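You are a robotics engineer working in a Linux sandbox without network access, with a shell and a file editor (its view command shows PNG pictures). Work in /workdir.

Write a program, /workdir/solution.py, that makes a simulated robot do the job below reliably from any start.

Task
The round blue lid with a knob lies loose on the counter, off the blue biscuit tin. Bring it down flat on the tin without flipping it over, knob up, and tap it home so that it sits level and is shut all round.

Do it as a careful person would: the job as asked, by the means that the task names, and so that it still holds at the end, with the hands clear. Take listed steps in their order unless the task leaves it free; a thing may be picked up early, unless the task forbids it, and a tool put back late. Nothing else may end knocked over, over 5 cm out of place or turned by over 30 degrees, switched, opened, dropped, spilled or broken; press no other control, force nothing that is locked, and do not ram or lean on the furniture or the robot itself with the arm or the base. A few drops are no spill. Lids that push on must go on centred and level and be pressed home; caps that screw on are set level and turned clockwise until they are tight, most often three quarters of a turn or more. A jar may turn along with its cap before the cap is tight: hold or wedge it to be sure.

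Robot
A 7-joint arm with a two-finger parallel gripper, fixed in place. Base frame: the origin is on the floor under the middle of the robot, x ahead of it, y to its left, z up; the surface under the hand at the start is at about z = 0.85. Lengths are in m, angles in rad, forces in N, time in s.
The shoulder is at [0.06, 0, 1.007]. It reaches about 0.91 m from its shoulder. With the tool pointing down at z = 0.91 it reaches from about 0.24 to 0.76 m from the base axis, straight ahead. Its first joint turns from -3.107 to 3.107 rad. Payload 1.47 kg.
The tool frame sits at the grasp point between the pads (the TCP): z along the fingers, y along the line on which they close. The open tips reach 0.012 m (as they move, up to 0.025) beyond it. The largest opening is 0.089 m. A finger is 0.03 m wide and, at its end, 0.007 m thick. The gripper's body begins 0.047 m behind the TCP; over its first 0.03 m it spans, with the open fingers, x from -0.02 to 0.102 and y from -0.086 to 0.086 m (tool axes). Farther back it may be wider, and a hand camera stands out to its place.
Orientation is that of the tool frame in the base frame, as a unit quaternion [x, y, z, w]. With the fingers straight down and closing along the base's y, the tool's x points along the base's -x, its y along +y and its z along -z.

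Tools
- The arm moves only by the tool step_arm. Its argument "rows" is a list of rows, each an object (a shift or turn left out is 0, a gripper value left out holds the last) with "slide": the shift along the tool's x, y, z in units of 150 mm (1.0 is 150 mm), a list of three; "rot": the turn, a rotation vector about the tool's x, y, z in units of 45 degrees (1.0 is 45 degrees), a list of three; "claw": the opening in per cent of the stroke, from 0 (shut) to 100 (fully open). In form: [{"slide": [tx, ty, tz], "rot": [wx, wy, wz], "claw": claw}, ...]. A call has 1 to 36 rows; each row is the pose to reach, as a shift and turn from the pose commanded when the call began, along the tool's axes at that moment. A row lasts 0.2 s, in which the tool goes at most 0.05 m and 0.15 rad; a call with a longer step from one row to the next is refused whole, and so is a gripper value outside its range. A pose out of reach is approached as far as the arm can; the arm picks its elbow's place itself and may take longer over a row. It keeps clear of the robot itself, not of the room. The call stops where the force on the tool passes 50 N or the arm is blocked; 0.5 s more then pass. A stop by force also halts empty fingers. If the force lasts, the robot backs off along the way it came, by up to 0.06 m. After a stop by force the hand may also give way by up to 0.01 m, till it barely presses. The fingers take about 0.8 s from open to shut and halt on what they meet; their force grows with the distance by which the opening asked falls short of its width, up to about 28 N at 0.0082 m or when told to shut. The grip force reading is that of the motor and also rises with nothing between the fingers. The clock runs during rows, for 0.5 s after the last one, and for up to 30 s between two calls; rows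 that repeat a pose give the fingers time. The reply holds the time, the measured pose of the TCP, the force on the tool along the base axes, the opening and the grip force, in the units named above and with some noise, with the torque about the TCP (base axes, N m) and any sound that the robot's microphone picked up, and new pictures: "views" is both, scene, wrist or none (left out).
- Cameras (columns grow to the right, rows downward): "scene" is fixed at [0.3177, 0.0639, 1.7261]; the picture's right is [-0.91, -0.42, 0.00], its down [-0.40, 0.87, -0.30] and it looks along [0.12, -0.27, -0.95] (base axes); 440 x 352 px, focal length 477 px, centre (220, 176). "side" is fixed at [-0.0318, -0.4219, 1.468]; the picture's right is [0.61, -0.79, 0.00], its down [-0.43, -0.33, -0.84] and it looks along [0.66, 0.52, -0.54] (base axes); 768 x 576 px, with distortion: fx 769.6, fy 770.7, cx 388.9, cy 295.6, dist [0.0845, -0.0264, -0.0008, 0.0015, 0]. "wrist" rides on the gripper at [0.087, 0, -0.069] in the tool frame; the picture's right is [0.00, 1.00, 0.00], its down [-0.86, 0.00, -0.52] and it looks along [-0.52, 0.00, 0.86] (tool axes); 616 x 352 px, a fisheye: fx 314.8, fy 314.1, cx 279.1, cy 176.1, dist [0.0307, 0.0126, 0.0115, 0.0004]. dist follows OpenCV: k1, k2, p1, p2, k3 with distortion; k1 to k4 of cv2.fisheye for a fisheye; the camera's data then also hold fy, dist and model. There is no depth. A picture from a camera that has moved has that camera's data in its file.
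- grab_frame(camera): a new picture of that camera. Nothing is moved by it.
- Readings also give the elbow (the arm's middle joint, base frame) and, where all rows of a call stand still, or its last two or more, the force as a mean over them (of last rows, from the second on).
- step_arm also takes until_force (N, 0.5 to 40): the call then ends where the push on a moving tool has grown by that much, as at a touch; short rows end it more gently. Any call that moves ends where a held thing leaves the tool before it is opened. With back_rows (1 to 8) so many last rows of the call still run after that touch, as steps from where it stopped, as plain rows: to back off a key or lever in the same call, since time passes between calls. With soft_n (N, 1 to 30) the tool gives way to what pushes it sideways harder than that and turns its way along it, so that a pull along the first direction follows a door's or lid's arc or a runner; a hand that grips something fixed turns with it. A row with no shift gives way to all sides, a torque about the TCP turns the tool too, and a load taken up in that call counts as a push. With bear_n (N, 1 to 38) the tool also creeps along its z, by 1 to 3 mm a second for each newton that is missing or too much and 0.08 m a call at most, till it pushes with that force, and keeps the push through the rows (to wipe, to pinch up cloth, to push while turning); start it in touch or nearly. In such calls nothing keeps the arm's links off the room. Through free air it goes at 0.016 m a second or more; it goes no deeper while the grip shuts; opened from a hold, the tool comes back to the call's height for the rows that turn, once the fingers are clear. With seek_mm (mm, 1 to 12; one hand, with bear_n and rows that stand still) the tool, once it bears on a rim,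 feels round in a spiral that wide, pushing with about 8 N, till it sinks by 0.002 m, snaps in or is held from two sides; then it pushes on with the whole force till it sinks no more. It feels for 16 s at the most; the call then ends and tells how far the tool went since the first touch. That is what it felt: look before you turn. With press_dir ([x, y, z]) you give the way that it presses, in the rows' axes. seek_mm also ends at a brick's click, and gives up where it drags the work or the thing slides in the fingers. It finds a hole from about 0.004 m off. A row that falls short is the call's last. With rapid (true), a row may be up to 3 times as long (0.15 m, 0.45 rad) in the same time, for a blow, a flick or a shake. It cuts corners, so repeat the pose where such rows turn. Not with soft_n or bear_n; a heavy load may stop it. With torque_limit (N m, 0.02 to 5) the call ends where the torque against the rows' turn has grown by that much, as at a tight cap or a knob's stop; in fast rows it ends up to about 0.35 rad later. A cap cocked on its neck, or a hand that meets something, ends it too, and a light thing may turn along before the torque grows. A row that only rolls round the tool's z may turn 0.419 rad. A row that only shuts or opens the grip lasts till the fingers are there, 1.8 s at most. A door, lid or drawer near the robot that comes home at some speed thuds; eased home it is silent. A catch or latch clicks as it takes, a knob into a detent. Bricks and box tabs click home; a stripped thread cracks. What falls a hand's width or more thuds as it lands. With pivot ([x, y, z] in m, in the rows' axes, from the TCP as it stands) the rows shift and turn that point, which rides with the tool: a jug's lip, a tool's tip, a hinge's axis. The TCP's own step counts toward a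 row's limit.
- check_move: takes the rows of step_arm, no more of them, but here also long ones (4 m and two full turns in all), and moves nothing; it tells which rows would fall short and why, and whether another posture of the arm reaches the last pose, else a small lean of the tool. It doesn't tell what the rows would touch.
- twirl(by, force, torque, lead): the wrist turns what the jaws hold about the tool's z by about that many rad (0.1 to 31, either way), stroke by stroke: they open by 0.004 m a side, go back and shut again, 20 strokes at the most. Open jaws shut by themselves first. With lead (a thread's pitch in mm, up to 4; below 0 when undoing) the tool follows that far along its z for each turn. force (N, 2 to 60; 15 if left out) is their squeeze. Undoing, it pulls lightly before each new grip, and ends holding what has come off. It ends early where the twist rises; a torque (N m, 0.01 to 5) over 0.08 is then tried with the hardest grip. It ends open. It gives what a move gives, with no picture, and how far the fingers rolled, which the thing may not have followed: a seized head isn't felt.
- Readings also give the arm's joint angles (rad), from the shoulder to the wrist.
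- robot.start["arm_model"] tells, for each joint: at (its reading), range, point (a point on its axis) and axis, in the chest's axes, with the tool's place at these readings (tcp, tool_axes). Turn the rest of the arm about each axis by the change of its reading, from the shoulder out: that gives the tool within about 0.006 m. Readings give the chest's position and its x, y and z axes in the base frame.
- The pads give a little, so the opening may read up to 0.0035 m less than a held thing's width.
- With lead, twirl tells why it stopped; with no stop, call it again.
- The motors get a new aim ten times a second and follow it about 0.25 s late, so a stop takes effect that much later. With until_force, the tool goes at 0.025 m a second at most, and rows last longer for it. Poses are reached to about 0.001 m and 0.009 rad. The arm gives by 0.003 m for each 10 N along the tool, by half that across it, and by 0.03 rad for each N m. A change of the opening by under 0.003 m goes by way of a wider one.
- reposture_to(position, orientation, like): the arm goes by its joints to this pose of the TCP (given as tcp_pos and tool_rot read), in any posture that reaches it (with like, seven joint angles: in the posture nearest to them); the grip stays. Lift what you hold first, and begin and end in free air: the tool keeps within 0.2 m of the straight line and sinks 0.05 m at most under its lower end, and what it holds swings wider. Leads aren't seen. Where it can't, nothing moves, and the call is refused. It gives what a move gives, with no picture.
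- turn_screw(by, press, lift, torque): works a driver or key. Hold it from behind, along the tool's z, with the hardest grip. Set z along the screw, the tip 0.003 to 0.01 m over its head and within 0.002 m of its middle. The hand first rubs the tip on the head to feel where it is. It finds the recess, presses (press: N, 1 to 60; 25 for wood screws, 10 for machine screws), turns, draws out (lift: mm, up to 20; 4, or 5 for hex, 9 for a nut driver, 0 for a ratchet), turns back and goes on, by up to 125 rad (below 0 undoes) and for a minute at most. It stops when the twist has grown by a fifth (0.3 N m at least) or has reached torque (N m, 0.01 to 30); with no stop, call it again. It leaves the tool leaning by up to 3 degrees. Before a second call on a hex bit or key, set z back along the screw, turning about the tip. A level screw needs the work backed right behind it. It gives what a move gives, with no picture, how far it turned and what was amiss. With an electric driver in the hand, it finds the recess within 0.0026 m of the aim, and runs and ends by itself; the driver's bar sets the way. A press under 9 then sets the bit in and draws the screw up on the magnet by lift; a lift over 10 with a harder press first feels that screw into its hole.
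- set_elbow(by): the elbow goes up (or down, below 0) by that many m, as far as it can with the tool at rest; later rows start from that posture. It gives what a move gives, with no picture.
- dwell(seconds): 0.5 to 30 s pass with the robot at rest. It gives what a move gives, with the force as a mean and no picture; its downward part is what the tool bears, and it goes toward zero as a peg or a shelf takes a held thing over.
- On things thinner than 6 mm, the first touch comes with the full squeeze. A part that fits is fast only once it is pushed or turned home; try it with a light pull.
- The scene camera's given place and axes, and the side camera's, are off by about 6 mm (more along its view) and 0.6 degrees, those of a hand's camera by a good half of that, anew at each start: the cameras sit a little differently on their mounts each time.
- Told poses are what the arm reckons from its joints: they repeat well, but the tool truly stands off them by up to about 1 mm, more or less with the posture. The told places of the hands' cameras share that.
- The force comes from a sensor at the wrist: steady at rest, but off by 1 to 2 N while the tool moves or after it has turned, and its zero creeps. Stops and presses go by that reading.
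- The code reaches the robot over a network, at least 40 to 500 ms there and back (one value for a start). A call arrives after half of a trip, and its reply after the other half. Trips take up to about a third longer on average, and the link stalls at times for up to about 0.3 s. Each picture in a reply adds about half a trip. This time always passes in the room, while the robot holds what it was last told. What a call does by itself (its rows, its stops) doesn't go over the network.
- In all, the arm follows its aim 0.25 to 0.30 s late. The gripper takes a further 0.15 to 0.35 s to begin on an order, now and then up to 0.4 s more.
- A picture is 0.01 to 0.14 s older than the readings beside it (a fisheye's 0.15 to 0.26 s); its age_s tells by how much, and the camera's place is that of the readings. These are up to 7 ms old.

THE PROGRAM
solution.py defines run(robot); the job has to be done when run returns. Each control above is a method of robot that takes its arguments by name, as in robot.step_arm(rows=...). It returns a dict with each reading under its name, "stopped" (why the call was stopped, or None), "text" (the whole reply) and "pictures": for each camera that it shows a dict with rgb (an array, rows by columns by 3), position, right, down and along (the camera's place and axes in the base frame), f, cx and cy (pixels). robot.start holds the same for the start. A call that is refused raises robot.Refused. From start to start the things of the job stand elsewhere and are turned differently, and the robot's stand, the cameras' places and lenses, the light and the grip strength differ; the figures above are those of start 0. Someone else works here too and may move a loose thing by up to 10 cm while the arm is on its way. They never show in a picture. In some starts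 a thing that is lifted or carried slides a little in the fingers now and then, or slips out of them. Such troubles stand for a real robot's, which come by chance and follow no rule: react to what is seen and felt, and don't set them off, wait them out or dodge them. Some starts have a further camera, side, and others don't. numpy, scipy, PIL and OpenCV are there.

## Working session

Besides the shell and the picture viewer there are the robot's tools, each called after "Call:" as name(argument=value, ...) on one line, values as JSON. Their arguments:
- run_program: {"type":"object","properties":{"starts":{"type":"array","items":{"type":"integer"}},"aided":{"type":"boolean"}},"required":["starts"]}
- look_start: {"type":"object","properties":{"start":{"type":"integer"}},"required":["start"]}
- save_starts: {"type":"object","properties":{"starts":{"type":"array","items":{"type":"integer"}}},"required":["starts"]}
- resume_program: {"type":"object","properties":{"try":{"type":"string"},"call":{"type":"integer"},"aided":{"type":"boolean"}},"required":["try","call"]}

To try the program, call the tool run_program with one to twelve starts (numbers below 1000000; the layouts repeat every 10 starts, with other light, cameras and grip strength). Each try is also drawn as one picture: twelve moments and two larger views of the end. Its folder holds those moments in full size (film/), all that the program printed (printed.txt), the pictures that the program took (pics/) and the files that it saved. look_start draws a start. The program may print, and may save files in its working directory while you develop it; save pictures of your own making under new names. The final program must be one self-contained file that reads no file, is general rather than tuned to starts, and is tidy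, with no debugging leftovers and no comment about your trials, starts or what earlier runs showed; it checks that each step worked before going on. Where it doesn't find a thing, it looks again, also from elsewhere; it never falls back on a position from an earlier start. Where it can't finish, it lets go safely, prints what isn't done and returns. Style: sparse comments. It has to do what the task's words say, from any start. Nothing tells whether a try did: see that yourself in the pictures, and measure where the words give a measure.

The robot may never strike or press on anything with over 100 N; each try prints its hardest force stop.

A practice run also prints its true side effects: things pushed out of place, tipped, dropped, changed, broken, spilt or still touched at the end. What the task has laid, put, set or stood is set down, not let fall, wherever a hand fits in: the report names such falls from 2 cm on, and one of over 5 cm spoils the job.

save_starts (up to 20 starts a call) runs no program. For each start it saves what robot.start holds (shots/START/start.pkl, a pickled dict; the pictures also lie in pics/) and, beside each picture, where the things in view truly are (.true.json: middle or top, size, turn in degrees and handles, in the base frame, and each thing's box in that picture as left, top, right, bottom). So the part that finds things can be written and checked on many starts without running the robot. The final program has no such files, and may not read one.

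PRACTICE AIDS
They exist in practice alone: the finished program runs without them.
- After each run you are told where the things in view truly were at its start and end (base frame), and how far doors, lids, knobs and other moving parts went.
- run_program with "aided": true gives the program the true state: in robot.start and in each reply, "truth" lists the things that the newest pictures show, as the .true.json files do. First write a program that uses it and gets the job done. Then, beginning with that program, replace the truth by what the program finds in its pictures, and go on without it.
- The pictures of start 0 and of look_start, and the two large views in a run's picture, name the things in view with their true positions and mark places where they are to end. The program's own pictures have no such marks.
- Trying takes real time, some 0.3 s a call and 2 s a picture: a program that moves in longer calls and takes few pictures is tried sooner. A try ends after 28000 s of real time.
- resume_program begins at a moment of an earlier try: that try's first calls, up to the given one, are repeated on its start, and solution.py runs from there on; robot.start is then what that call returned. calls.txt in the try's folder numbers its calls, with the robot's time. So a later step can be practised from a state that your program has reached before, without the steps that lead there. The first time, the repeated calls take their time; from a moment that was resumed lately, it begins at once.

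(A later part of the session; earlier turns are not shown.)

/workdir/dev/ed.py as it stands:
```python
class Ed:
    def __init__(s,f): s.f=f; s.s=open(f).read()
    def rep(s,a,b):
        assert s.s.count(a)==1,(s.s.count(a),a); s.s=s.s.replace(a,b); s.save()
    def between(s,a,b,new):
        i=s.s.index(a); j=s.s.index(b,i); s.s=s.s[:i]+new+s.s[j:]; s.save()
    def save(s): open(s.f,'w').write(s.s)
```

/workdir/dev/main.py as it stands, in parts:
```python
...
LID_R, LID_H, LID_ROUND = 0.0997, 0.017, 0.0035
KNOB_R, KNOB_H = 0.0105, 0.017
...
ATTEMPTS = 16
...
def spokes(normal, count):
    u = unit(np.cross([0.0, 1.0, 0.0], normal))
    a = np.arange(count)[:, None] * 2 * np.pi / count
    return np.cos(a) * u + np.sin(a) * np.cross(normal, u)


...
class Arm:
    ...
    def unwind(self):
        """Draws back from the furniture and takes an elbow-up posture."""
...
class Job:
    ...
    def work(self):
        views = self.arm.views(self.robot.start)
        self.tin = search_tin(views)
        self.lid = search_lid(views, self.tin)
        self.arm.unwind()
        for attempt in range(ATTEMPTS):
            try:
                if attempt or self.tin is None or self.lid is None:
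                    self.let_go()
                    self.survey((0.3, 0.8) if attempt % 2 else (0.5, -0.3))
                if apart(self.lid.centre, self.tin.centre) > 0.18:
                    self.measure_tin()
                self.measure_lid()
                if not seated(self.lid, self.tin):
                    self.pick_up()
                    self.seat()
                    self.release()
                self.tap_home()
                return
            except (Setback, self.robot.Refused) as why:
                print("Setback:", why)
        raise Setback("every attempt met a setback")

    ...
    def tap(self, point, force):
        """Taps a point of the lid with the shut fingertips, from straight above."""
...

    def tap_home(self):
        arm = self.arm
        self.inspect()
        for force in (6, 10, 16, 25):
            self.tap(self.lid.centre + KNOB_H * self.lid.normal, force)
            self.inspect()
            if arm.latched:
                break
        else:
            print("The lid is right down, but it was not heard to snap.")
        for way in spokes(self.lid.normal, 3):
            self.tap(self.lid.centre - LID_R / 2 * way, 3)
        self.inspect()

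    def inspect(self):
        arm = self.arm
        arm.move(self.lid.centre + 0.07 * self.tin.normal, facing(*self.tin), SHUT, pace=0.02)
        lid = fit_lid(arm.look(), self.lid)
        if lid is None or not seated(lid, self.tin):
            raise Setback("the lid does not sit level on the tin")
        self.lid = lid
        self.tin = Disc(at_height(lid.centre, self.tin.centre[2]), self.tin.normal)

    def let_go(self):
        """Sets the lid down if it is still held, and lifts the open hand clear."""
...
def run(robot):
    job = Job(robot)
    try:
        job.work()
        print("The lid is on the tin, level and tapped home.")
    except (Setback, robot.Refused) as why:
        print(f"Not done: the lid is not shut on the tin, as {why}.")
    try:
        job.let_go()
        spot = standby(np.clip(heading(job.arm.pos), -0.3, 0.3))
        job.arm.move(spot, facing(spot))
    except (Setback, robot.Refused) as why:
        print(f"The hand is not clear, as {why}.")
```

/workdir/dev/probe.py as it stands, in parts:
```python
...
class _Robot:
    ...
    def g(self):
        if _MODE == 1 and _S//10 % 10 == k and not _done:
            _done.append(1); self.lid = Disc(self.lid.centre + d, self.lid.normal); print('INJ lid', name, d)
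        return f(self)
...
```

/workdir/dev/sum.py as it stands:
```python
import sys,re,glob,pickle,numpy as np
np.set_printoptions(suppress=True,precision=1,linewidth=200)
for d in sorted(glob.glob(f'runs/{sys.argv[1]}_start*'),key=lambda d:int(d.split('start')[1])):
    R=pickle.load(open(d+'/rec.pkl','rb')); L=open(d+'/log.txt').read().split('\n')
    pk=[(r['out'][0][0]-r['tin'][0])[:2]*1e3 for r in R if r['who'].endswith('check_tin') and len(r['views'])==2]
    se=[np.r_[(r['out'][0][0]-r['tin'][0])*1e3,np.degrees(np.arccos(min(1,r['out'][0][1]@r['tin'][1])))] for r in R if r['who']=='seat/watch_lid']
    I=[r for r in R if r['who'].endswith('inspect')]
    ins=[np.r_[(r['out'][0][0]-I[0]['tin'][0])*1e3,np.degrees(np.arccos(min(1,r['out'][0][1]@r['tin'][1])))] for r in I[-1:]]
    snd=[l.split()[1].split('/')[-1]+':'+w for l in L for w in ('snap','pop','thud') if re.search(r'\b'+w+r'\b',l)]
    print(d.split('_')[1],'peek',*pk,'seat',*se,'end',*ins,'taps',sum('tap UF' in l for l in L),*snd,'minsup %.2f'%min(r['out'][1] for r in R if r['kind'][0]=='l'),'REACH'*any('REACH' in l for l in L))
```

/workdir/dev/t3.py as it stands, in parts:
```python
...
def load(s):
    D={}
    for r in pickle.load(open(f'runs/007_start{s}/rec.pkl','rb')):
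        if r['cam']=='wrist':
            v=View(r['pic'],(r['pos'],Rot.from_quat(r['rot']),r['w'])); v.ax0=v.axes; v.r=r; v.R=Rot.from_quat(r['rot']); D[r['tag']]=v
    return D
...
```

Call:
run_program(starts=[152,167,179,416], aided=true)

```text
start 152: the program ran to its end; ended at 94 s after 61 calls; force stops 0; side effects: none; picture: runs/020_start152/film.png
truly, at the start (base frame, m): biscuit tin middle [0.574, -0.003, 0.892], turned 121.0 degrees; microwave high power button middle [0.695, 0.203, 1.043], slid to -0.0 (shut 0.0, open 0.001); microwave medium power button middle [0.695, 0.231, 1.043], slid to -0.0 (shut 0.0, open 0.001)
truly, at the end (base frame, m): biscuit tin middle [0.574, -0.003, 0.892], turned 121.0 degrees; lid middle [0.574, -0.003, 0.938], turned -62.0 degrees; microwave high power button middle [0.695, 0.203, 1.043], slid to -0.0 (shut 0.0, open 0.001); microwave 10 s button middle [0.695, 0.21, 0.994], slid to -0.0 (shut 0.0, open 0.001); microwave medium power button middle [0.695, 0.231, 1.043], slid to -0.0 (shut 0.0, open 0.001); microwave start button middle [0.695, 0.21, 0.961], slid to -0.0 (shut 0.0, open 0.001); microwave low power button middle [0.695, 0.259, 1.043], slid to -0.0 (shut 0.0, open 0.001); microwave 1 min button middle [0.695, 0.252, 0.994], slid to -0.0 (shut 0.0, open 0.001); microwave stop button middle [0.695, 0.252, 0.961], slid to -0.0 (shut 0.0, open 0.001)
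truly, parts that move: microwave high power button slides from 0 (shut) to 1 (open) mm: -0 at the start, -0 to -0 on the way, -0 at the end; microwave medium power button slides from 0 (shut) to 1 (open) mm: -0 at the start, -0 to -0 on the way, -0 at the end; microwave 10 s button slides from 0 (shut) to 1 (open) mm: -0 at the start, -0 to -0 on the way, -0 at the end; microwave low power button slides from 0 (shut) to 1 (open) mm: -0 at the start, -0 to -0 on the way, -0 at the end; microwave start button slides from 0 (shut) to 1 (open) mm: -0 at the start, -0 to -0 on the way, -0 at the end; microwave 1 min button slides from 0 (shut) to 1 (open) mm: -0 at the start, -0 to -0 on the way, -0 at the end; microwave stop button slides from 0 (shut) to 1 (open) mm: -0 at the start, -0 to -0 on the way, -0 at the end
INJ lid measure_lid [-0.07, -0.07, 0]
The lid is on the tin, level and tapped home.
t 94.3 latched True

start 167: the program ran to its end; ended at 129 s after 80 calls; force stops 0; side effects: none; picture: runs/020_start167/film.png
truly, at the start (base frame, m): biscuit tin middle [0.522, 0.013, 0.892], turned 95.0 degrees; lid middle [0.54, -0.29, 0.867], turned -90.0 degrees
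truly, at the end (base frame, m): biscuit tin middle [0.522, 0.013, 0.892], turned 95.0 degrees; lid middle [0.522, 0.013, 0.938], turned -57.0 degrees; microwave high power button middle [0.645, 0.203, 1.043], slid to -0.0 (shut 0.0, open 0.001); microwave 10 s button middle [0.645, 0.21, 0.994], slid to -0.0 (shut 0.0, open 0.001); microwave medium power button middle [0.645, 0.231, 1.043], slid to -0.0 (shut 0.0, open 0.001); microwave start button middle [0.645, 0.21, 0.961], slid to -0.0 (shut 0.0, open 0.001); microwave low power button middle [0.645, 0.259, 1.043], slid to -0.0 (shut 0.0, open 0.001); microwave 1 min button middle [0.645, 0.252, 0.994], slid to -0.0 (shut 0.0, open 0.001); microwave stop button middle [0.645, 0.252, 0.961], slid to -0.0 (shut 0.0, open 0.001)
truly, parts that move: microwave high power button slides from 0 (shut) to 1 (open) mm: -0 at the start, -0 to -0 on the way, -0 at the end; microwave 10 s button slides from 0 (shut) to 1 (open) mm: -0 at the start, -0 to -0 on the way, -0 at the end; microwave medium power button slides from 0 (shut) to 1 (open) mm: -0 at the start, -0 to -0 on the way, -0 at the end; microwave start button slides from 0 (shut) to 1 (open) mm: -0 at the start, -0 to -0 on the way, -0 at the end; microwave low power button slides from 0 (shut) to 1 (open) mm: -0 at the start, -0 to -0 on the way, -0 at the end; microwave 1 min button slides from 0 (shut) to 1 (open) mm: -0 at the start, -0 to -0 on the way, -0 at the end; microwave stop button slides from 0 (shut) to 1 (open) mm: -0 at the start, -0 to -0 on the way, -0 at the end; microwave door turns from 0 (shut) to 100 (open) degrees: 0 at the start, 0 to 0 on the way, 0 at the end
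INJ lid straddle_knob [-0.1, -0.02, 0]
Setback: the knob is not between the fingers
The lid is on the tin, level and tapped home.
t 129.0 latched True

start 179: the program ran to its end; ended at 132 s after 87 calls; force stops 0; side effects: none; picture: runs/020_start179/film.png
truly, at the start (base frame, m): biscuit tin middle [0.671, -0.029, 0.894], turned -171.0 degrees; lid middle [0.59, -0.34, 0.867], turned -90.0 degrees
truly, at the end (base frame, m): biscuit tin middle [0.671, -0.029, 0.894], turned -171.0 degrees; lid middle [0.671, -0.03, 0.941], turned -60.0 degrees; microwave high power button middle [0.695, 0.153, 1.043], slid to -0.0 (shut 0.0, open 0.001); microwave 10 s button middle [0.695, 0.16, 0.994], slid to -0.0 (shut 0.0, open 0.001); microwave medium power button middle [0.695, 0.181, 1.043], slid to -0.0 (shut 0.0, open 0.001); microwave start button middle [0.695, 0.16, 0.961], slid to -0.0 (shut 0.0, open 0.001); microwave low power button middle [0.695, 0.209, 1.043], slid to -0.0 (shut 0.0, open 0.001); microwave 1 min button middle [0.695, 0.202, 0.994], slid to -0.0 (shut 0.0, open 0.001); microwave stop button middle [0.695, 0.202, 0.961], slid to -0.0 (shut 0.0, open 0.001)
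truly, parts that move: microwave high power button slides from 0 (shut) to 1 (open) mm: -0 at the start, -0 to -0 on the way, -0 at the end; microwave 10 s button slides from 0 (shut) to 1 (open) mm: -0 at the start, -0 to -0 on the way, -0 at the end; microwave medium power button slides from 0 (shut) to 1 (open) mm: -0 at the start, -0 to -0 on the way, -0 at the end; microwave start button slides from 0 (shut) to 1 (open) mm: -0 at the start, -0 to -0 on the way, -0 at the end; microwave low power button slides from 0 (shut) to 1 (open) mm: -0 at the start, -0 to -0 on the way, -0 at the end; microwave 1 min button slides from 0 (shut) to 1 (open) mm: -0 at the start, -0 to -0 on the way, -0 at the end; microwave stop button slides from 0 (shut) to 1 (open) mm: -0 at the start, -0 to -0 on the way, -0 at the end; microwave door turns from 0 (shut) to 100 (open) degrees: 0 at the start, 0 to 0 on the way, 0 at the end
INJ lid straddle_knob [-0.022, -0.014, 0]
Setback: the knob is not between the fingers
The lid is on the tin, level and tapped home.
t 131.9 latched True

start 416: the program ran to its end; ended at 97 s after 58 calls; force stops 0; side effects: none; picture: runs/020_start416/film.png
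truly, at the start (base frame, m): biscuit tin middle [0.697, -0.044, 0.894], turned 115.0 degrees; microwave 10 s button middle [0.745, 0.16, 0.994], slid to -0.0 (shut 0.0, open 0.001); microwave start button middle [0.745, 0.16, 0.961], slid to -0.0 (shut 0.0, open 0.001); microwave 1 min button middle [0.745, 0.202, 0.994], slid to -0.0 (shut 0.0, open 0.001); microwave stop button middle [0.745, 0.202, 0.961], slid to -0.0 (shut 0.0, open 0.001)
truly, at the end (base frame, m): biscuit tin middle [0.7, -0.045, 0.894], turned 115.0 degrees; lid middle [0.7, -0.045, 0.94], turned -64.0 degrees; microwave high power button middle [0.745, 0.153, 1.043], slid to -0.0 (shut 0.0, open 0.001); microwave 10 s button middle [0.745, 0.16, 0.994], slid to -0.0 (shut 0.0, open 0.001); microwave medium power button middle [0.745, 0.181, 1.043], slid to -0.0 (shut 0.0, open 0.001); microwave start button middle [0.745, 0.16, 0.961], slid to -0.0 (shut 0.0, open 0.001)
truly, parts that move: microwave 10 s button slides from 0 (shut) to 1 (open) mm: -0 at the start, -0 to -0 on the way, -0 at the end; microwave start button slides from 0 (shut) to 1 (open) mm: -0 at the start, -0 to -0 on the way, -0 at the end; microwave 1 min button slides from 0 (shut) to 1 (open) mm: -0 at the start, -0 to -0 on the way, -0 at the end; microwave stop button slides from 0 (shut) to 1 (open) mm: -0 at the start, -0 to -0 on the way, -0 at the end; microwave high power button slides from 0 (shut) to 1 (open) mm: -0 at the start, -0 to -0 on the way, -0 at the end; microwave door turns from 0 (shut) to 100 (open) degrees: 0 at the start, 0 to 0 on the way, 0 at the end; microwave medium power button slides from 0 (shut) to 1 (open) mm: -0 at the start, -0 to -0 on the way, -0 at the end
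The lid is on the tin, level and tapped home.
t 96.9 latched True
```

```bash
cd /workdir; python dev/sum.py 020; grep -h " mat " runs/020_*/log.txt | cut -c1-45 | uniq -c; python - <<'E'
import sys; sys.path.insert(0,'dev')
from ed import Ed
e=Ed('dev/main.py')
e.between("    def tap_home(self):","    def inspect(self):",'''    def tap_home(self):
        """Taps the knob and then lightly round it, harder each time until the lid has snapped shut."""
        self.inspect()
        for force in (6, 10, 16, 25):
            self.tap(self.lid.centre + KNOB_H * self.lid.normal, force)
            self.inspect()
            for way in spokes(self.lid.normal, 3):
                self.tap(self.lid.centre - LID_R / 2 * way, 3)
            self.inspect()
            if self.arm.latched:
                return

''')
e.rep('''        print("The lid is on the tin, level and tapped home.")
''','''        print("The lid is on the tin, level and tapped home." if job.arm.latched
              else "The lid is on the tin, level and tapped down, but it was not heard to snap shut.")
''')
e.rep('''        self.arm.unwind()
        for attempt in range(ATTEMPTS):
            try:
                if attempt or self.tin is None or self.lid is None:
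                    self.let_go()
''','''        for attempt in range(ATTEMPTS):
            try:
                if attempt:
                    self.let_go()
                else:
                    self.arm.unwind()
                if attempt or self.tin is None or self.lid is None:
''')
E
cp dev/main.py solution.py; python -m pyflakes solution.py 2>&1 | head; awk 'length>120' solution.py; wc -l solution.py
```

```text
start152 peek [0.5 0.2] seat [0.6 0.1 4.3 0.5] end [0.1 0.2 2.8 0.5] taps 4 tap:snap minsup 0.33 
start167 peek [ 0.6 -0.2] seat [ 0.6 -0.1  4.5  0.2] end [0.3 0.  3.1 0.2] taps 4 tap:snap minsup 0.01 
start179 peek [0.1 0.2] seat [ 0.6 -0.2  5.3  0.3] end [ 1.5 -0.5  5.2  0.3] taps 4 release:snap minsup 0.46 
start416 peek [0.9 0.3] seat [ 0.5 -0.1  4.2  0.4] end [ 3.6 -0.2  4.5  0.4] taps 4 release:snap minsup 0.43 
      3       mat [0.876, -0.145, 0.851] 0.852 bis[57
      3       mat [0.826, -0.145, 0.851] 0.852 bis[52
      3       mat [0.876, -0.195, 0.851] 0.852 bis[67
      3       mat [0.926, -0.195, 0.851] 0.852 bis[69
python3.13: No module named pyflakes
726 solution.py
```

Call:
run_program(starts=[5010,5121,5232,5343,5454,5565,5676,5787,5898,5909])

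```text
start 5010: the program ran to its end; ended at 95 s after 56 calls; force stops 0; side effects: none; picture: runs/021_start5010/film.png
truly, at the start (base frame, m): biscuit tin middle [0.477, -0.025, 0.892], turned 91.0 degrees; lid middle [0.54, -0.24, 0.867], turned -90.0 degrees
truly, at the end (base frame, m): biscuit tin middle [0.477, -0.025, 0.892], turned 91.0 degrees; lid middle [0.477, -0.025, 0.938], turned -66.0 degrees; microwave high power button middle [0.645, 0.253, 1.043], slid to -0.0 (shut 0.0, open 0.001); microwave 10 s button middle [0.645, 0.26, 0.994], slid to -0.0 (shut 0.0, open 0.001); microwave medium power button middle [0.645, 0.281, 1.043], slid to -0.0 (shut 0.0, open 0.001); microwave start button middle [0.645, 0.26, 0.961], slid to -0.0 (shut 0.0, open 0.001); microwave low power button middle [0.645, 0.309, 1.043], slid to -0.0 (shut 0.0, open 0.001); microwave 1 min button middle [0.645, 0.302, 0.994], slid to -0.0 (shut 0.0, open 0.001); microwave stop button middle [0.645, 0.302, 0.961], slid to -0.0 (shut 0.0, open 0.001)
truly, parts that move: microwave high power button slides from 0 (shut) to 1 (open) mm: -0 at the start, -0 to -0 on the way, -0 at the end; microwave 10 s button slides from 0 (shut) to 1 (open) mm: -0 at the start, -0 to -0 on the way, -0 at the end; microwave start button slides from 0 (shut) to 1 (open) mm: -0 at the start, -0 to -0 on the way, -0 at the end; microwave medium power button slides from 0 (shut) to 1 (open) mm: -0 at the start, -0 to -0 on the way, -0 at the end; microwave 1 min button slides from 0 (shut) to 1 (open) mm: -0 at the start, -0 to -0 on the way, -0 at the end; microwave low power button slides from 0 (shut) to 1 (open) mm: -0 at the start, -0 to -0 on the way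, -0 at the end; microwave stop button slides from 0 (shut) to 1 (open) mm: -0 at the start, -0 to -0 on the way, -0 at the end
The lid is on the tin, level and tapped home.

start 5121: the program ran to its end; ended at 94 s after 57 calls; force stops 0; side effects: none; picture: runs/021_start5121/film.png
truly, at the start (base frame, m): biscuit tin middle [0.475, 0.125, 0.892], turned 178.0 degrees; microwave high power button middle [0.645, 0.253, 1.043], slid to -0.0 (shut 0.0, open 0.001); microwave medium power button middle [0.645, 0.281, 1.043], slid to -0.0 (shut 0.0, open 0.001); microwave low power button middle [0.645, 0.309, 1.043], slid to -0.0 (shut 0.0, open 0.001); microwave 10 s button middle [0.645, 0.26, 0.994], slid to -0.0 (shut 0.0, open 0.001); microwave 1 min button middle [0.645, 0.302, 0.994], slid to -0.0 (shut 0.0, open 0.001); microwave start button middle [0.645, 0.26, 0.961], slid to -0.0 (shut 0.0, open 0.001); microwave stop button middle [0.645, 0.302, 0.961], slid to -0.0 (shut 0.0, open 0.001)
truly, at the end (base frame, m): biscuit tin middle [0.476, 0.125, 0.892], turned 179.0 degrees; lid middle [0.476, 0.125, 0.939], turned -46.0 degrees; microwave high power button middle [0.645, 0.253, 1.043], slid to -0.0 (shut 0.0, open 0.001); microwave 10 s button middle [0.645, 0.26, 0.994], slid to -0.0 (shut 0.0, open 0.001); microwave medium power button middle [0.645, 0.281, 1.043], slid to -0.0 (shut 0.0, open 0.001); microwave start button middle [0.645, 0.26, 0.961], slid to -0.0 (shut 0.0, open 0.001); microwave low power button middle [0.645, 0.309, 1.043], slid to -0.0 (shut 0.0, open 0.001); microwave 1 min button middle [0.645, 0.302, 0.994], slid to -0.0 (shut 0.0, open 0.001); microwave stop button middle [0.645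, 0.302, 0.961], slid to -0.0 (shut 0.0, open 0.001)
truly, parts that move: microwave high power button slides from 0 (shut) to 1 (open) mm: -0 at the start, -0 to -0 on the way, -0 at the end; microwave medium power button slides from 0 (shut) to 1 (open) mm: -0 at the start, -0 to -0 on the way, -0 at the end; microwave low power button slides from 0 (shut) to 1 (open) mm: -0 at the start, -0 to -0 on the way, -0 at the end; microwave 10 s button slides from 0 (shut) to 1 (open) mm: -0 at the start, -0 to -0 on the way, -0 at the end; microwave 1 min button slides from 0 (shut) to 1 (open) mm: -0 at the start, -0 to -0 on the way, -0 at the end; microwave start button slides from 0 (shut) to 1 (open) mm: -0 at the start, -0 to -0 on the way, -0 at the end; microwave stop button slides from 0 (shut) to 1 (open) mm: -0 at the start, -0 to -0 on the way, -0 at the end; microwave door turns from 0 (shut) to 100 (open) degrees: 0 at the start, 0 to 0 on the way, 0 at the end
The lid is on the tin, level and tapped home.

start 5232: the program ran to its end; ended at 109 s after 56 calls; force stops 0; side effects: none; picture: runs/021_start5232/film.png
truly, at the start (base frame, m): biscuit tin middle [0.574, -0.003, 0.892], turned 121.0 degrees; microwave high power button middle [0.695, 0.203, 1.043], slid to -0.0 (shut 0.0, open 0.001); microwave medium power button middle [0.695, 0.231, 1.043], slid to -0.0 (shut 0.0, open 0.001); microwave 10 s button middle [0.695, 0.21, 0.994], slid to -0.0 (shut 0.0, open 0.001); microwave low power button middle [0.695, 0.259, 1.043], slid to -0.0 (shut 0.0, open 0.001); microwave start button middle [0.695, 0.21, 0.961], slid to -0.0 (shut 0.0, open 0.001); microwave 1 min button middle [0.695, 0.252, 0.994], slid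 to -0.0 (shut 0.0, open 0.001); microwave stop button middle [0.695, 0.252, 0.961], slid to -0.0 (shut 0.0, open 0.001)
truly, at the end (base frame, m): biscuit tin middle [0.574, -0.003, 0.892], turned 121.0 degrees; lid middle [0.574, -0.003, 0.939], turned -62.0 degrees; microwave high power button middle [0.695, 0.203, 1.043], slid to -0.0 (shut 0.0, open 0.001); microwave 10 s button middle [0.695, 0.21, 0.994], slid to -0.0 (shut 0.0, open 0.001); microwave medium power button middle [0.695, 0.231, 1.043], slid to -0.0 (shut 0.0, open 0.001); microwave start button middle [0.695, 0.21, 0.961], slid to -0.0 (shut 0.0, open 0.001); microwave low power button middle [0.695, 0.259, 1.043], slid to -0.0 (shut 0.0, open 0.001); microwave 1 min button middle [0.695, 0.252, 0.994], slid to -0.0 (shut 0.0, open 0.001); microwave stop button middle [0.695, 0.252, 0.961], slid to -0.0 (shut 0.0, open 0.001)
truly, parts that move: microwave high power button slides from 0 (shut) to 1 (open) mm: -0 at the start, -0 to -0 on the way, -0 at the end; microwave medium power button slides from 0 (shut) to 1 (open) mm: -0 at the start, -0 to -0 on the way, -0 at the end; microwave 10 s button slides from 0 (shut) to 1 (open) mm: -0 at the start, -0 to -0 on the way, -0 at the end; microwave low power button slides from 0 (shut) to 1 (open) mm: -0 at the start, -0 to -0 on the way, -0 at the end; microwave start button slides from 0 (shut) to 1 (open) mm: -0 at the start, -0 to -0 on the way, -0 at the end; microwave 1 min button slides from 0 (shut) to 1 (open) mm: -0 at the start, -0 to -0 on the way, -0 at the end; microwave stop button slides from 0 (shut) to 1 (open) mm: -0 at the start, -0 to -0 on the way, -0 at the end
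The lid is on the tin, level and tapped home.

start 5343: the program ran to its end; ended at 111 s after 56 calls; force stops 0; side effects: none; picture: runs/021_start5343/film.png
truly, at the start (base frame, m): biscuit tin middle [0.561, 0.24, 0.892], turned 98.0 degrees; lid middle [0.59, -0.24, 0.867], turned -90.0 degrees
truly, at the end (base frame, m): biscuit tin middle [0.561, 0.24, 0.892], turned 98.0 degrees; lid middle [0.561, 0.24, 0.938], turned -38.0 degrees; microwave high power button middle [0.695, 0.253, 1.043], slid to -0.0 (shut 0.0, open 0.001); microwave 10 s button middle [0.695, 0.26, 0.994], slid to -0.0 (shut 0.0, open 0.001); microwave medium power button middle [0.695, 0.281, 1.043], slid to -0.0 (shut 0.0, open 0.001); microwave start button middle [0.695, 0.26, 0.961], slid to -0.0 (shut 0.0, open 0.001); microwave low power button middle [0.695, 0.309, 1.043], slid to -0.0 (shut 0.0, open 0.001); microwave 1 min button middle [0.695, 0.302, 0.994], slid to -0.0 (shut 0.0, open 0.001); microwave stop button middle [0.695, 0.302, 0.961], slid to -0.0 (shut 0.0, open 0.001)
truly, parts that move: microwave high power button slides from 0 (shut) to 1 (open) mm: -0 at the start, -0 to -0 on the way, -0 at the end; microwave medium power button slides from 0 (shut) to 1 (open) mm: -0 at the start, -0 to -0 on the way, -0 at the end; microwave 10 s button slides from 0 (shut) to 1 (open) mm: -0 at the start, -0 to -0 on the way, -0 at the end; microwave low power button slides from 0 (shut) to 1 (open) mm: -0 at the start, -0 to -0 on the way, -0 at the end; microwave 1 min button slides from 0 (shut) to 1 (open) mm: -0 at the start, -0 to -0 on the way, -0 at the end; microwave start button slides from 0 (shut) to 1 (open) mm: -0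 at the start, -0 to -0 on the way, -0 at the end; microwave stop button slides from 0 (shut) to 1 (open) mm: -0 at the start, -0 to -0 on the way, -0 at the end; microwave door turns from 0 (shut) to 100 (open) degrees: 0 at the start, 0 to 0 on the way, 0 at the end
The lid is on the tin, level and tapped home.

start 5454: the program ran to its end; ended at 176 s after 103 calls; force stops 0; side effects: none; picture: runs/021_start5454/film.png
truly, at the start (base frame, m): biscuit tin middle [0.643, 0.006, 0.893], turned 7.0 degrees; microwave high power button middle [0.745, 0.253, 1.043], slid to -0.0 (shut 0.0, open 0.001); microwave medium power button middle [0.745, 0.281, 1.043], slid to -0.0 (shut 0.0, open 0.001); microwave 10 s button middle [0.745, 0.26, 0.994], slid to -0.0 (shut 0.0, open 0.001); microwave low power button middle [0.745, 0.309, 1.043], slid to -0.0 (shut 0.0, open 0.001); microwave start button middle [0.745, 0.26, 0.961], slid to -0.0 (shut 0.0, open 0.001); microwave 1 min button middle [0.745, 0.302, 0.994], slid to -0.0 (shut 0.0, open 0.001); microwave stop button middle [0.745, 0.302, 0.961], slid to -0.0 (shut 0.0, open 0.001)
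truly, at the end (base frame, m): biscuit tin middle [0.644, 0.006, 0.893], turned 7.0 degrees; lid middle [0.644, 0.006, 0.939], turned -56.0 degrees
truly, parts that move: microwave high power button slides from 0 (shut) to 1 (open) mm: -0 at the start, -0 to -0 on the way, -0 at the end; microwave medium power button slides from 0 (shut) to 1 (open) mm: -0 at the start, -0 to -0 on the way, -0 at the end; microwave 10 s button slides from 0 (shut) to 1 (open) mm: -0 at the start, -0 to -0 on the way, -0 at the end; microwave low power button slides from 0 (shut) to 1 (open) mm: -0 at the start, -0 to -0 on the way, -0 at the end; microwave start button slides from 0 (shut) to 1 (open) mm: -0 at the start, -0 to -0 on the way, -0 at the end; microwave 1 min button slides from 0 (shut) to 1 (open) mm: -0 at the start, -0 to -0 on the way, -0 at the end; microwave stop button slides from 0 (shut) to 1 (open) mm: -0 at the start, -0 to -0 on the way, -0 at the end
Setback: a move was stopped in row 16: the held thing left the tool; the commanded pose is now the measured one
Setback: a move was stopped in row 11: the held thing left the tool; the commanded pose is now the measured one
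The lid is on the tin, level and tapped home.

start 5565: the program ran to its end; ended at 92 s after 61 calls; force stops 0; side effects: none; picture: runs/021_start5565/film.png
truly, at the start (base frame, m): biscuit tin middle [0.64, 0.012, 0.893], turned 54.0 degrees; microwave high power button middle [0.745, 0.203, 1.043], slid to -0.0 (shut 0.0, open 0.001); microwave medium power button middle [0.745, 0.231, 1.043], slid to -0.0 (shut 0.0, open 0.001); microwave 10 s button middle [0.745, 0.21, 0.994], slid to -0.0 (shut 0.0, open 0.001); microwave low power button middle [0.745, 0.259, 1.043], slid to -0.0 (shut 0.0, open 0.001); microwave start button middle [0.745, 0.21, 0.961], slid to -0.0 (shut 0.0, open 0.001); microwave 1 min button middle [0.745, 0.252, 0.994], slid to -0.0 (shut 0.0, open 0.001); microwave stop button middle [0.745, 0.252, 0.961], slid to -0.0 (shut 0.0, open 0.001)
truly, at the end (base frame, m): biscuit tin middle [0.642, 0.012, 0.893], turned 54.0 degrees; lid middle [0.641, 0.012, 0.94], turned -62.0 degrees; microwave high power button middle [0.745, 0.203, 1.043], slid to -0.0 (shut 0.0, open 0.001); microwave 10 s button middle [0.745, 0.21, 0.994], slid to -0.0 (shut 0.0, open 0.001); microwave medium power button middle [0.745, 0.231, 1.043], slid to -0.0 (shut 0.0, open 0.001)
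truly, parts that move: microwave high power button slides from 0 (shut) to 1 (open) mm: -0 at the start, -0 to -0 on the way, -0 at the end; microwave medium power button slides from 0 (shut) to 1 (open) mm: -0 at the start, -0 to -0 on the way, -0 at the end; microwave 10 s button slides from 0 (shut) to 1 (open) mm: -0 at the start, -0 to -0 on the way, -0 at the end; microwave low power button slides from 0 (shut) to 1 (open) mm: -0 at the start, -0 to -0 on the way, -0 at the end; microwave start button slides from 0 (shut) to 1 (open) mm: -0 at the start, -0 to -0 on the way, -0 at the end; microwave 1 min button slides from 0 (shut) to 1 (open) mm: -0 at the start, -0 to -0 on the way, -0 at the end; microwave stop button slides from 0 (shut) to 1 (open) mm: -0 at the start, -0 to -0 on the way, -0 at the end; microwave door turns from 0 (shut) to 100 (open) degrees: 0 at the start, 0 to 0 on the way, 0 at the end
The lid is on the tin, level and tapped home.

start 5676: the program ran to its end; ended at 132 s after 84 calls; force stops 0; side effects: none; picture: runs/021_start5676/film.png
truly, at the start (base frame, m): biscuit tin middle [0.697, -0.044, 0.894], turned 115.0 degrees; microwave high power button middle [0.745, 0.153, 1.043], slid to -0.0 (shut 0.0, open 0.001); microwave medium power button middle [0.745, 0.181, 1.043], slid to -0.0 (shut 0.0, open 0.001); microwave low power button middle [0.745, 0.209, 1.043], slid to -0.0 (shut 0.0, open 0.001); microwave 10 s button middle [0.745, 0.16, 0.994], slid to -0.0 (shut 0.0, open 0.001); microwave 1 min button middle [0.745, 0.202, 0.994], slid to -0.0 (shut 0.0, open 0.001); microwave start button middle [0.745, 0.16, 0.961], slid to -0.0 (shut 0.0, open 0.001); microwave stop button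 middle [0.745, 0.202, 0.961], slid to -0.0 (shut 0.0, open 0.001)
truly, at the end (base frame, m): biscuit tin middle [0.7, -0.044, 0.894], turned 115.0 degrees; lid middle [0.7, -0.045, 0.94], turned -68.0 degrees; microwave high power button middle [0.745, 0.153, 1.043], slid to -0.0 (shut 0.0, open 0.001); microwave 10 s button middle [0.745, 0.16, 0.994], slid to -0.0 (shut 0.0, open 0.001); microwave medium power button middle [0.745, 0.181, 1.043], slid to -0.0 (shut 0.0, open 0.001); microwave start button middle [0.745, 0.16, 0.961], slid to -0.0 (shut 0.0, open 0.001)
truly, parts that move: microwave high power button slides from 0 (shut) to 1 (open) mm: -0 at the start, -0 to -0 on the way, -0 at the end; microwave medium power button slides from 0 (shut) to 1 (open) mm: -0 at the start, -0 to -0 on the way, -0 at the end; microwave low power button slides from 0 (shut) to 1 (open) mm: -0 at the start, -0 to -0 on the way, -0 at the end; microwave 10 s button slides from 0 (shut) to 1 (open) mm: -0 at the start, -0 to -0 on the way, -0 at the end; microwave 1 min button slides from 0 (shut) to 1 (open) mm: -0 at the start, -0 to -0 on the way, -0 at the end; microwave start button slides from 0 (shut) to 1 (open) mm: -0 at the start, -0 to -0 on the way, -0 at the end; microwave stop button slides from 0 (shut) to 1 (open) mm: -0 at the start, -0 to -0 on the way, -0 at the end; microwave door turns from 0 (shut) to 100 (open) degrees: 0 at the start, 0 to 0 on the way, 0 at the end
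Setback: a move was stopped in row 7: the held thing left the tool; the commanded pose is now the measured one
The lid is on the tin, level and tapped home.

start 5787: the program ran to its end; ended at 104 s after 59 calls; force stops 0; side effects: none; picture: runs/021_start5787/film.png
truly, at the start (base frame, m): biscuit tin middle [0.522, 0.013, 0.892], turned 95.0 degrees; lid middle [0.54, -0.29, 0.867], turned -90.0 degrees
truly, at the end (base frame, m): biscuit tin middle [0.522, 0.013, 0.892], turned 95.0 degrees; lid middle [0.522, 0.013, 0.939], turned -57.0 degrees; microwave high power button middle [0.645, 0.203, 1.043], slid to -0.0 (shut 0.0, open 0.001); microwave 10 s button middle [0.645, 0.21, 0.994], slid to -0.0 (shut 0.0, open 0.001); microwave medium power button middle [0.645, 0.231, 1.043], slid to -0.0 (shut 0.0, open 0.001); microwave start button middle [0.645, 0.21, 0.961], slid to -0.0 (shut 0.0, open 0.001); microwave low power button middle [0.645, 0.259, 1.043], slid to -0.0 (shut 0.0, open 0.001); microwave 1 min button middle [0.645, 0.252, 0.994], slid to -0.0 (shut 0.0, open 0.001); microwave stop button middle [0.645, 0.252, 0.961], slid to -0.0 (shut 0.0, open 0.001)
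truly, parts that move: microwave high power button slides from 0 (shut) to 1 (open) mm: -0 at the start, -0 to -0 on the way, -0 at the end; microwave 10 s button slides from 0 (shut) to 1 (open) mm: -0 at the start, -0 to -0 on the way, -0 at the end; microwave medium power button slides from 0 (shut) to 1 (open) mm: -0 at the start, -0 to -0 on the way, -0 at the end; microwave start button slides from 0 (shut) to 1 (open) mm: -0 at the start, -0 to -0 on the way, -0 at the end; microwave low power button slides from 0 (shut) to 1 (open) mm: -0 at the start, -0 to -0 on the way, -0 at the end; microwave 1 min button slides from 0 (shut) to 1 (open) mm: -0 at the start, -0 to -0 on the way, -0 at the end; microwave stop button slides from 0 (shut) to 1 (open) mm: -0 at the start, -0 to -0 on the way, -0 at the end; microwave door turns from 0 (shut) to 100 (open) degrees: 0 at the start, 0 to 0 on the way, 0 at the end
The lid is on the tin, level and tapped home.

start 5898: the program ran to its end; ended at 103 s after 55 calls; force stops 0; side effects: none; picture: runs/021_start5898/film.png
truly, at the start (base frame, m): biscuit tin middle [0.64, -0.112, 0.894], turned -92.0 degrees; microwave high power button middle [0.695, 0.153, 1.043], slid to -0.0 (shut 0.0, open 0.001); microwave medium power button middle [0.695, 0.181, 1.043], slid to -0.0 (shut 0.0, open 0.001); microwave 10 s button middle [0.695, 0.16, 0.994], slid to -0.0 (shut 0.0, open 0.001); microwave low power button middle [0.695, 0.209, 1.043], slid to -0.0 (shut 0.0, open 0.001); microwave start button middle [0.695, 0.16, 0.961], slid to -0.0 (shut 0.0, open 0.001); microwave 1 min button middle [0.695, 0.202, 0.994], slid to -0.0 (shut 0.0, open 0.001); microwave stop button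 middle [0.695, 0.202, 0.961], slid to -0.0 (shut 0.0, open 0.001)
truly, at the end (base frame, m): biscuit tin middle [0.644, -0.112, 0.894], turned -92.0 degrees; lid middle [0.643, -0.113, 0.94], turned -69.0 degrees; microwave high power button middle [0.695, 0.153, 1.043], slid to -0.0 (shut 0.0, open 0.001); microwave 10 s button middle [0.695, 0.16, 0.994], slid to -0.0 (shut 0.0, open 0.001); microwave medium power button middle [0.695, 0.181, 1.043], slid to -0.0 (shut 0.0, open 0.001); microwave start button middle [0.695, 0.16, 0.961], slid to -0.0 (shut 0.0, open 0.001); microwave low power button middle [0.695, 0.209, 1.043], slid to -0.0 (shut 0.0, open 0.001); microwave 1 min button middle [0.695, 0.202, 0.994], slid to -0.0 (shut 0.0, open 0.001); microwave stop button middle [0.695, 0.202, 0.961], slid to -0.0 (shut 0.0, open 0.001)
truly, parts that move: microwave high power button slides from 0 (shut) to 1 (open) mm: -0 at the start, -0 to -0 on the way, -0 at the end; microwave medium power button slides from 0 (shut) to 1 (open) mm: -0 at the start, -0 to -0 on the way, -0 at the end; microwave 10 s button slides from 0 (shut) to 1 (open) mm: -0 at the start, -0 to -0 on the way, -0 at the end; microwave low power button slides from 0 (shut) to 1 (open) mm: -0 at the start, -0 to -0 on the way, -0 at the end; microwave start button slides from 0 (shut) to 1 (open) mm: -0 at the start, -0 to -0 on the way, -0 at the end; microwave 1 min button slides from 0 (shut) to 1 (open) mm: -0 at the start, -0 to -0 on the way, -0 at the end; microwave stop button slides from 0 (shut) to 1 (open) mm: -0 at the start, -0 to -0 on the way, -0 at the end
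The lid is on the tin, level and tapped home.

start 5909: the program ran to its end; ended at 96 s after 56 calls; force stops 0; side effects: none; picture: runs/021_start5909/film.png
truly, at the start (base frame, m): biscuit tin middle [0.671, -0.029, 0.894], turned -171.0 degrees; lid middle [0.59, -0.34, 0.867], turned -90.0 degrees
truly, at the end (base frame, m): biscuit tin middle [0.672, -0.029, 0.894], turned -171.0 degrees; lid middle [0.671, -0.029, 0.94], turned -60.0 degrees; microwave high power button middle [0.695, 0.153, 1.043], slid to -0.0 (shut 0.0, open 0.001); microwave 10 s button middle [0.695, 0.16, 0.994], slid to -0.0 (shut 0.0, open 0.001); microwave medium power button middle [0.695, 0.181, 1.043], slid to -0.0 (shut 0.0, open 0.001); microwave start button middle [0.695, 0.16, 0.961], slid to -0.0 (shut 0.0, open 0.001); microwave low power button middle [0.695, 0.209, 1.043], slid to -0.0 (shut 0.0, open 0.001); microwave 1 min button middle [0.695, 0.202, 0.994], slid to -0.0 (shut 0.0, open 0.001); microwave stop button middle [0.695, 0.202, 0.961], slid to -0.0 (shut 0.0, open 0.001)
truly, parts that move: microwave high power button slides from 0 (shut) to 1 (open) mm: -0 at the start, -0 to -0 on the way, -0 at the end; microwave 10 s button slides from 0 (shut) to 1 (open) mm: -0 at the start, -0 to -0 on the way, -0 at the end; microwave medium power button slides from 0 (shut) to 1 (open) mm: -0 at the start, -0 to -0 on the way, -0 at the end; microwave start button slides from 0 (shut) to 1 (open) mm: -0 at the start, -0 to -0 on the way, -0 at the end; microwave low power button slides from 0 (shut) to 1 (open) mm: -0 at the start, -0 to -0 on the way, -0 at the end; microwave 1 min button slides from 0 (shut) to 1 (open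) mm: -0 at the start, -0 to -0 on the way, -0 at the end; microwave stop button slides from 0 (shut) to 1 (open) mm: -0 at the start, -0 to -0 on the way, -0 at the end; microwave door turns from 0 (shut) to 100 (open) degrees: 0 at the start, 0 to 0 on the way, 0 at the end
The lid is on the tin, level and tapped home.
```

```bash
cd /workdir; cat > dev/bowl.py <<'E'
import sys,glob,json,cv2,numpy as np
from scipy import ndimage
ims=[]
for d in sorted(glob.glob(f'runs/{sys.argv[1]}_*')):
    P=[]
    for f in sorted(glob.glob(d+'/pics/*wrist.png')):
        j=json.load(open(f[:-3]+'json')); im=cv2.imread(f); g=np.log(cv2.GaussianBlur(im.astype(np.float32),(0,0),1.5)+4)
        t=g[...,2]-g[...,0]; m=(t>.75)&(g[...,2]-g[...,1]>.1); l,n=ndimage.label(m)
        for k in range(1,n+1):
            y,x=np.nonzero(l==k)
            if len(x)<120 or x.max()>613 or y.max()>349 or y.min()<2: continue
            K=np.array([[j['f'],0,j['cx']],[0,j.get('fy',j['f']),j['cy']],[0,0,1]]); q=np.array([[[x.mean(),y.mean()]]])
            u=(cv2.fisheye.undistortPoints if j.get('model')=='fisheye' else cv2.undistortPoints)(q,K,np.array(j.get('dist',[0.]*4)))[0,0]
            r=u[0]*np.array(j['right'])+u[1]*np.array(j['down'])+j['along']; p=j['position']+r*(.862-j['position'][2])/r[2]
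            if .7<p[0]<1.05 and -.4<p[1]<-.1: P.append((int(f.split('/')[-1][:3]),p[:2]*1e3,im))
    print(d[9:],[(k,*p.round().astype(int).tolist()) for k,p,_ in (P[:1]+P[-2:])])
    im=P[-1][2]; im=(255*(im/np.percentile(im,99)).clip(0,1)**.7).astype(np.uint8)
    ims.append(cv2.putText(cv2.resize(im,(385,220)),f'{d[9:]} pic {P[-1][0]}',(3,14),0,.5,(0,255,255)))
ims+=[ims[0]*0]*(-len(ims)%4)
cv2.imwrite('/tmp/b.png',np.vstack([np.hstack(ims[i:i+4]) for i in range(0,len(ims),4)]))
E
python dev/bowl.py 021; ls runs/021_*/pics/000_side.png | wc -l; cat runs/021_start5010/calls.txt | cut -c1-60 | sed -n 20,34p
```

```text
start5010 [(0, 877, -204), (27, 833, -206), (27, 872, -211)]
start5121 [(13, 853, -194), (26, 847, -199), (26, 885, -202)]
start5232 [(14, 886, -251), (28, 884, -251), (28, 921, -254)]
start5343 [(0, 908, -199), (52, 882, -202), (66, 889, -190)]
start5454 [(13, 961, -192), (60, 958, -192), (60, 999, -194)]
start5565 [(13, 953, -254), (31, 947, -253), (31, 987, -256)]
start5676 [(5, 931, -305), (62, 942, -298), (62, 981, -301)]
start5787 [(0, 882, -253), (16, 860, -260), (31, 877, -258)]
start5898 [(5, 890, -314), (26, 936, -305), (26, 899, -303)]
start5909 [(0, 941, -309), (16, 928, -311), (27, 941, -307)]
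10
20 36.0 s step_arm
21 38.1 s step_arm
22 38.3 s grab_frame
23 41.5 s step_arm
24 41.7 s grab_frame
25 43.6 s step_arm
26 43.8 s grab_frame
27 45.7 s step_arm
28 45.9 s grab_frame
29 47.2 s step_arm
30 47.4 s grab_frame
31 51.2 s step_arm
32 51.4 s grab_frame
33 52.9 s step_arm
34 54.5 s step_arm
```

View /workdir/runs/021_start5454/film.png

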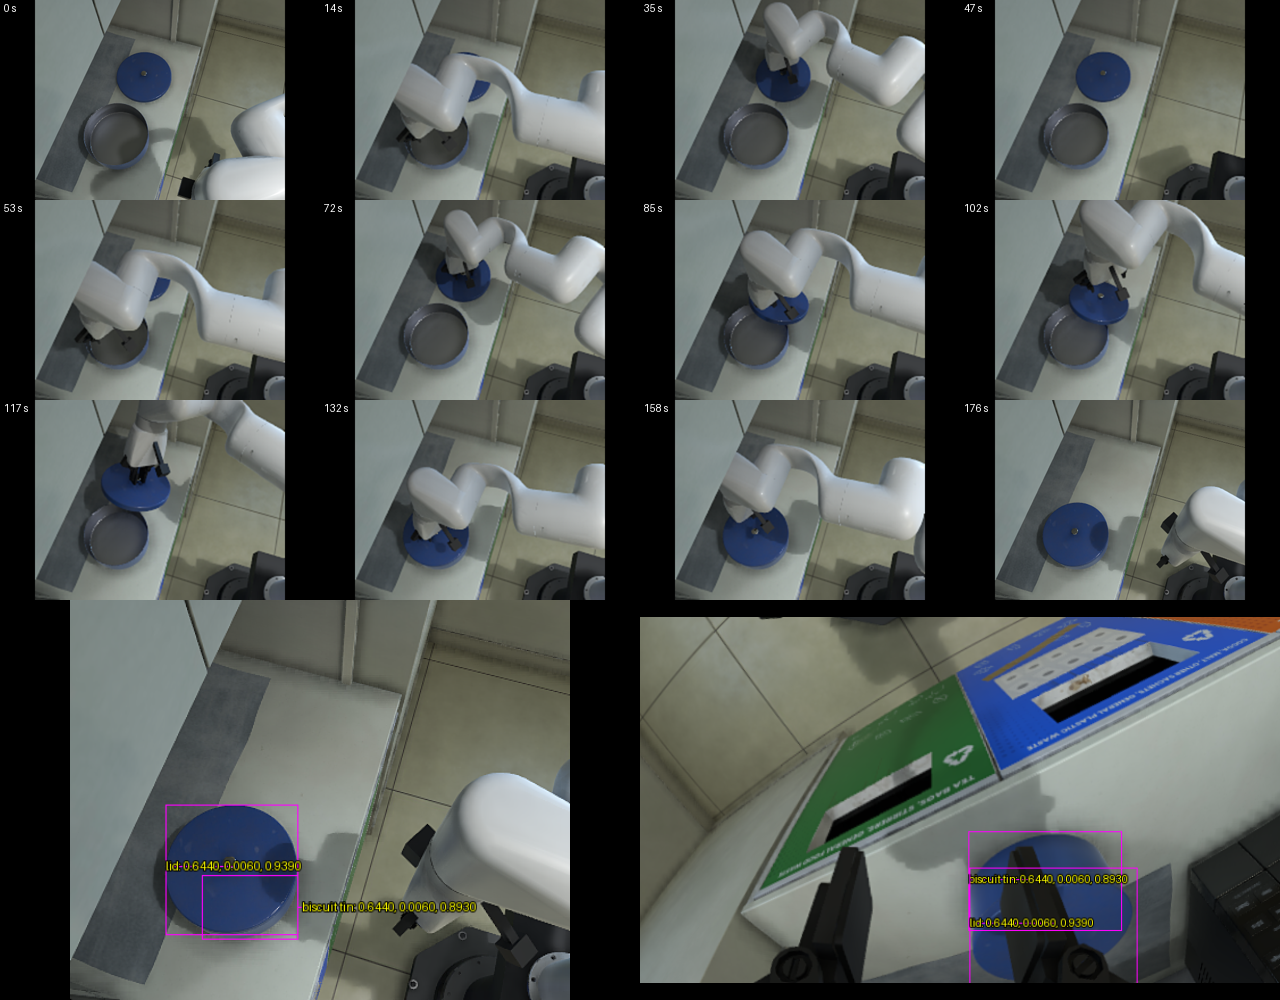

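View /tmp/b.png

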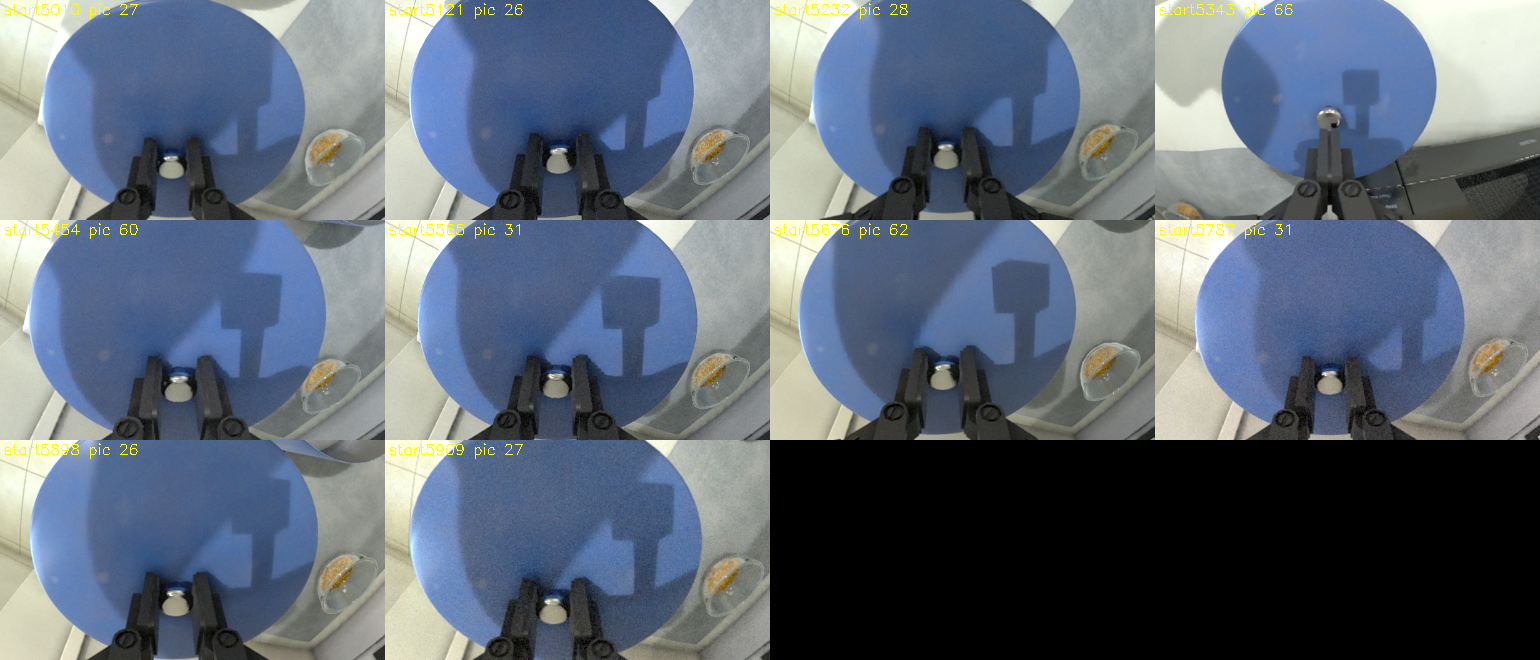

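```bash
cd /workdir; for d in runs/* shots/*; do ls $d/pics/*side.png >/dev/null 2>&1 || echo -n "$d "; done; echo; ls shots | wc -l; ls runs/021_start5454/pics/*side.png runs/021_start5454/film; ls runs/021_start5454/pics/*wrist.png | sed 's/.*\///' | tr '\n' ' '
```

```text
runs/003_start0 runs/004_start0 runs/005_start0 runs/011_start9 
40
runs/021_start5454/pics/000_side.png
runs/021_start5454/pics/036_side.png
runs/021_start5454/pics/072_side.png

runs/021_start5454/film:
00_0s.png
01_14s.png
02_35s.png
03_47s.png
04_53s.png
05_72s.png
06_85s.png
07_102s.png
08_117s.png
09_132s.png
10_158s.png
11_176s.png
000_wrist.png 005_wrist.png 007_wrist.png 009_wrist.png 013_wrist.png 015_wrist.png 021_wrist.png 031_wrist.png 035_wrist.png 039_wrist.png 041_wrist.png 043_wrist.png 047_wrist.png 050_wrist.png 055_wrist.png 060_wrist.png 068_wrist.png 071_wrist.png 075_wrist.png 077_wrist.png 081_wrist.png 086_wrist.png 088_wrist.png 090_wrist.png 093_wrist.png 095_wrist.png 097_wrist.png 102_wrist.png 108_wrist.png 122_wrist.png 
```

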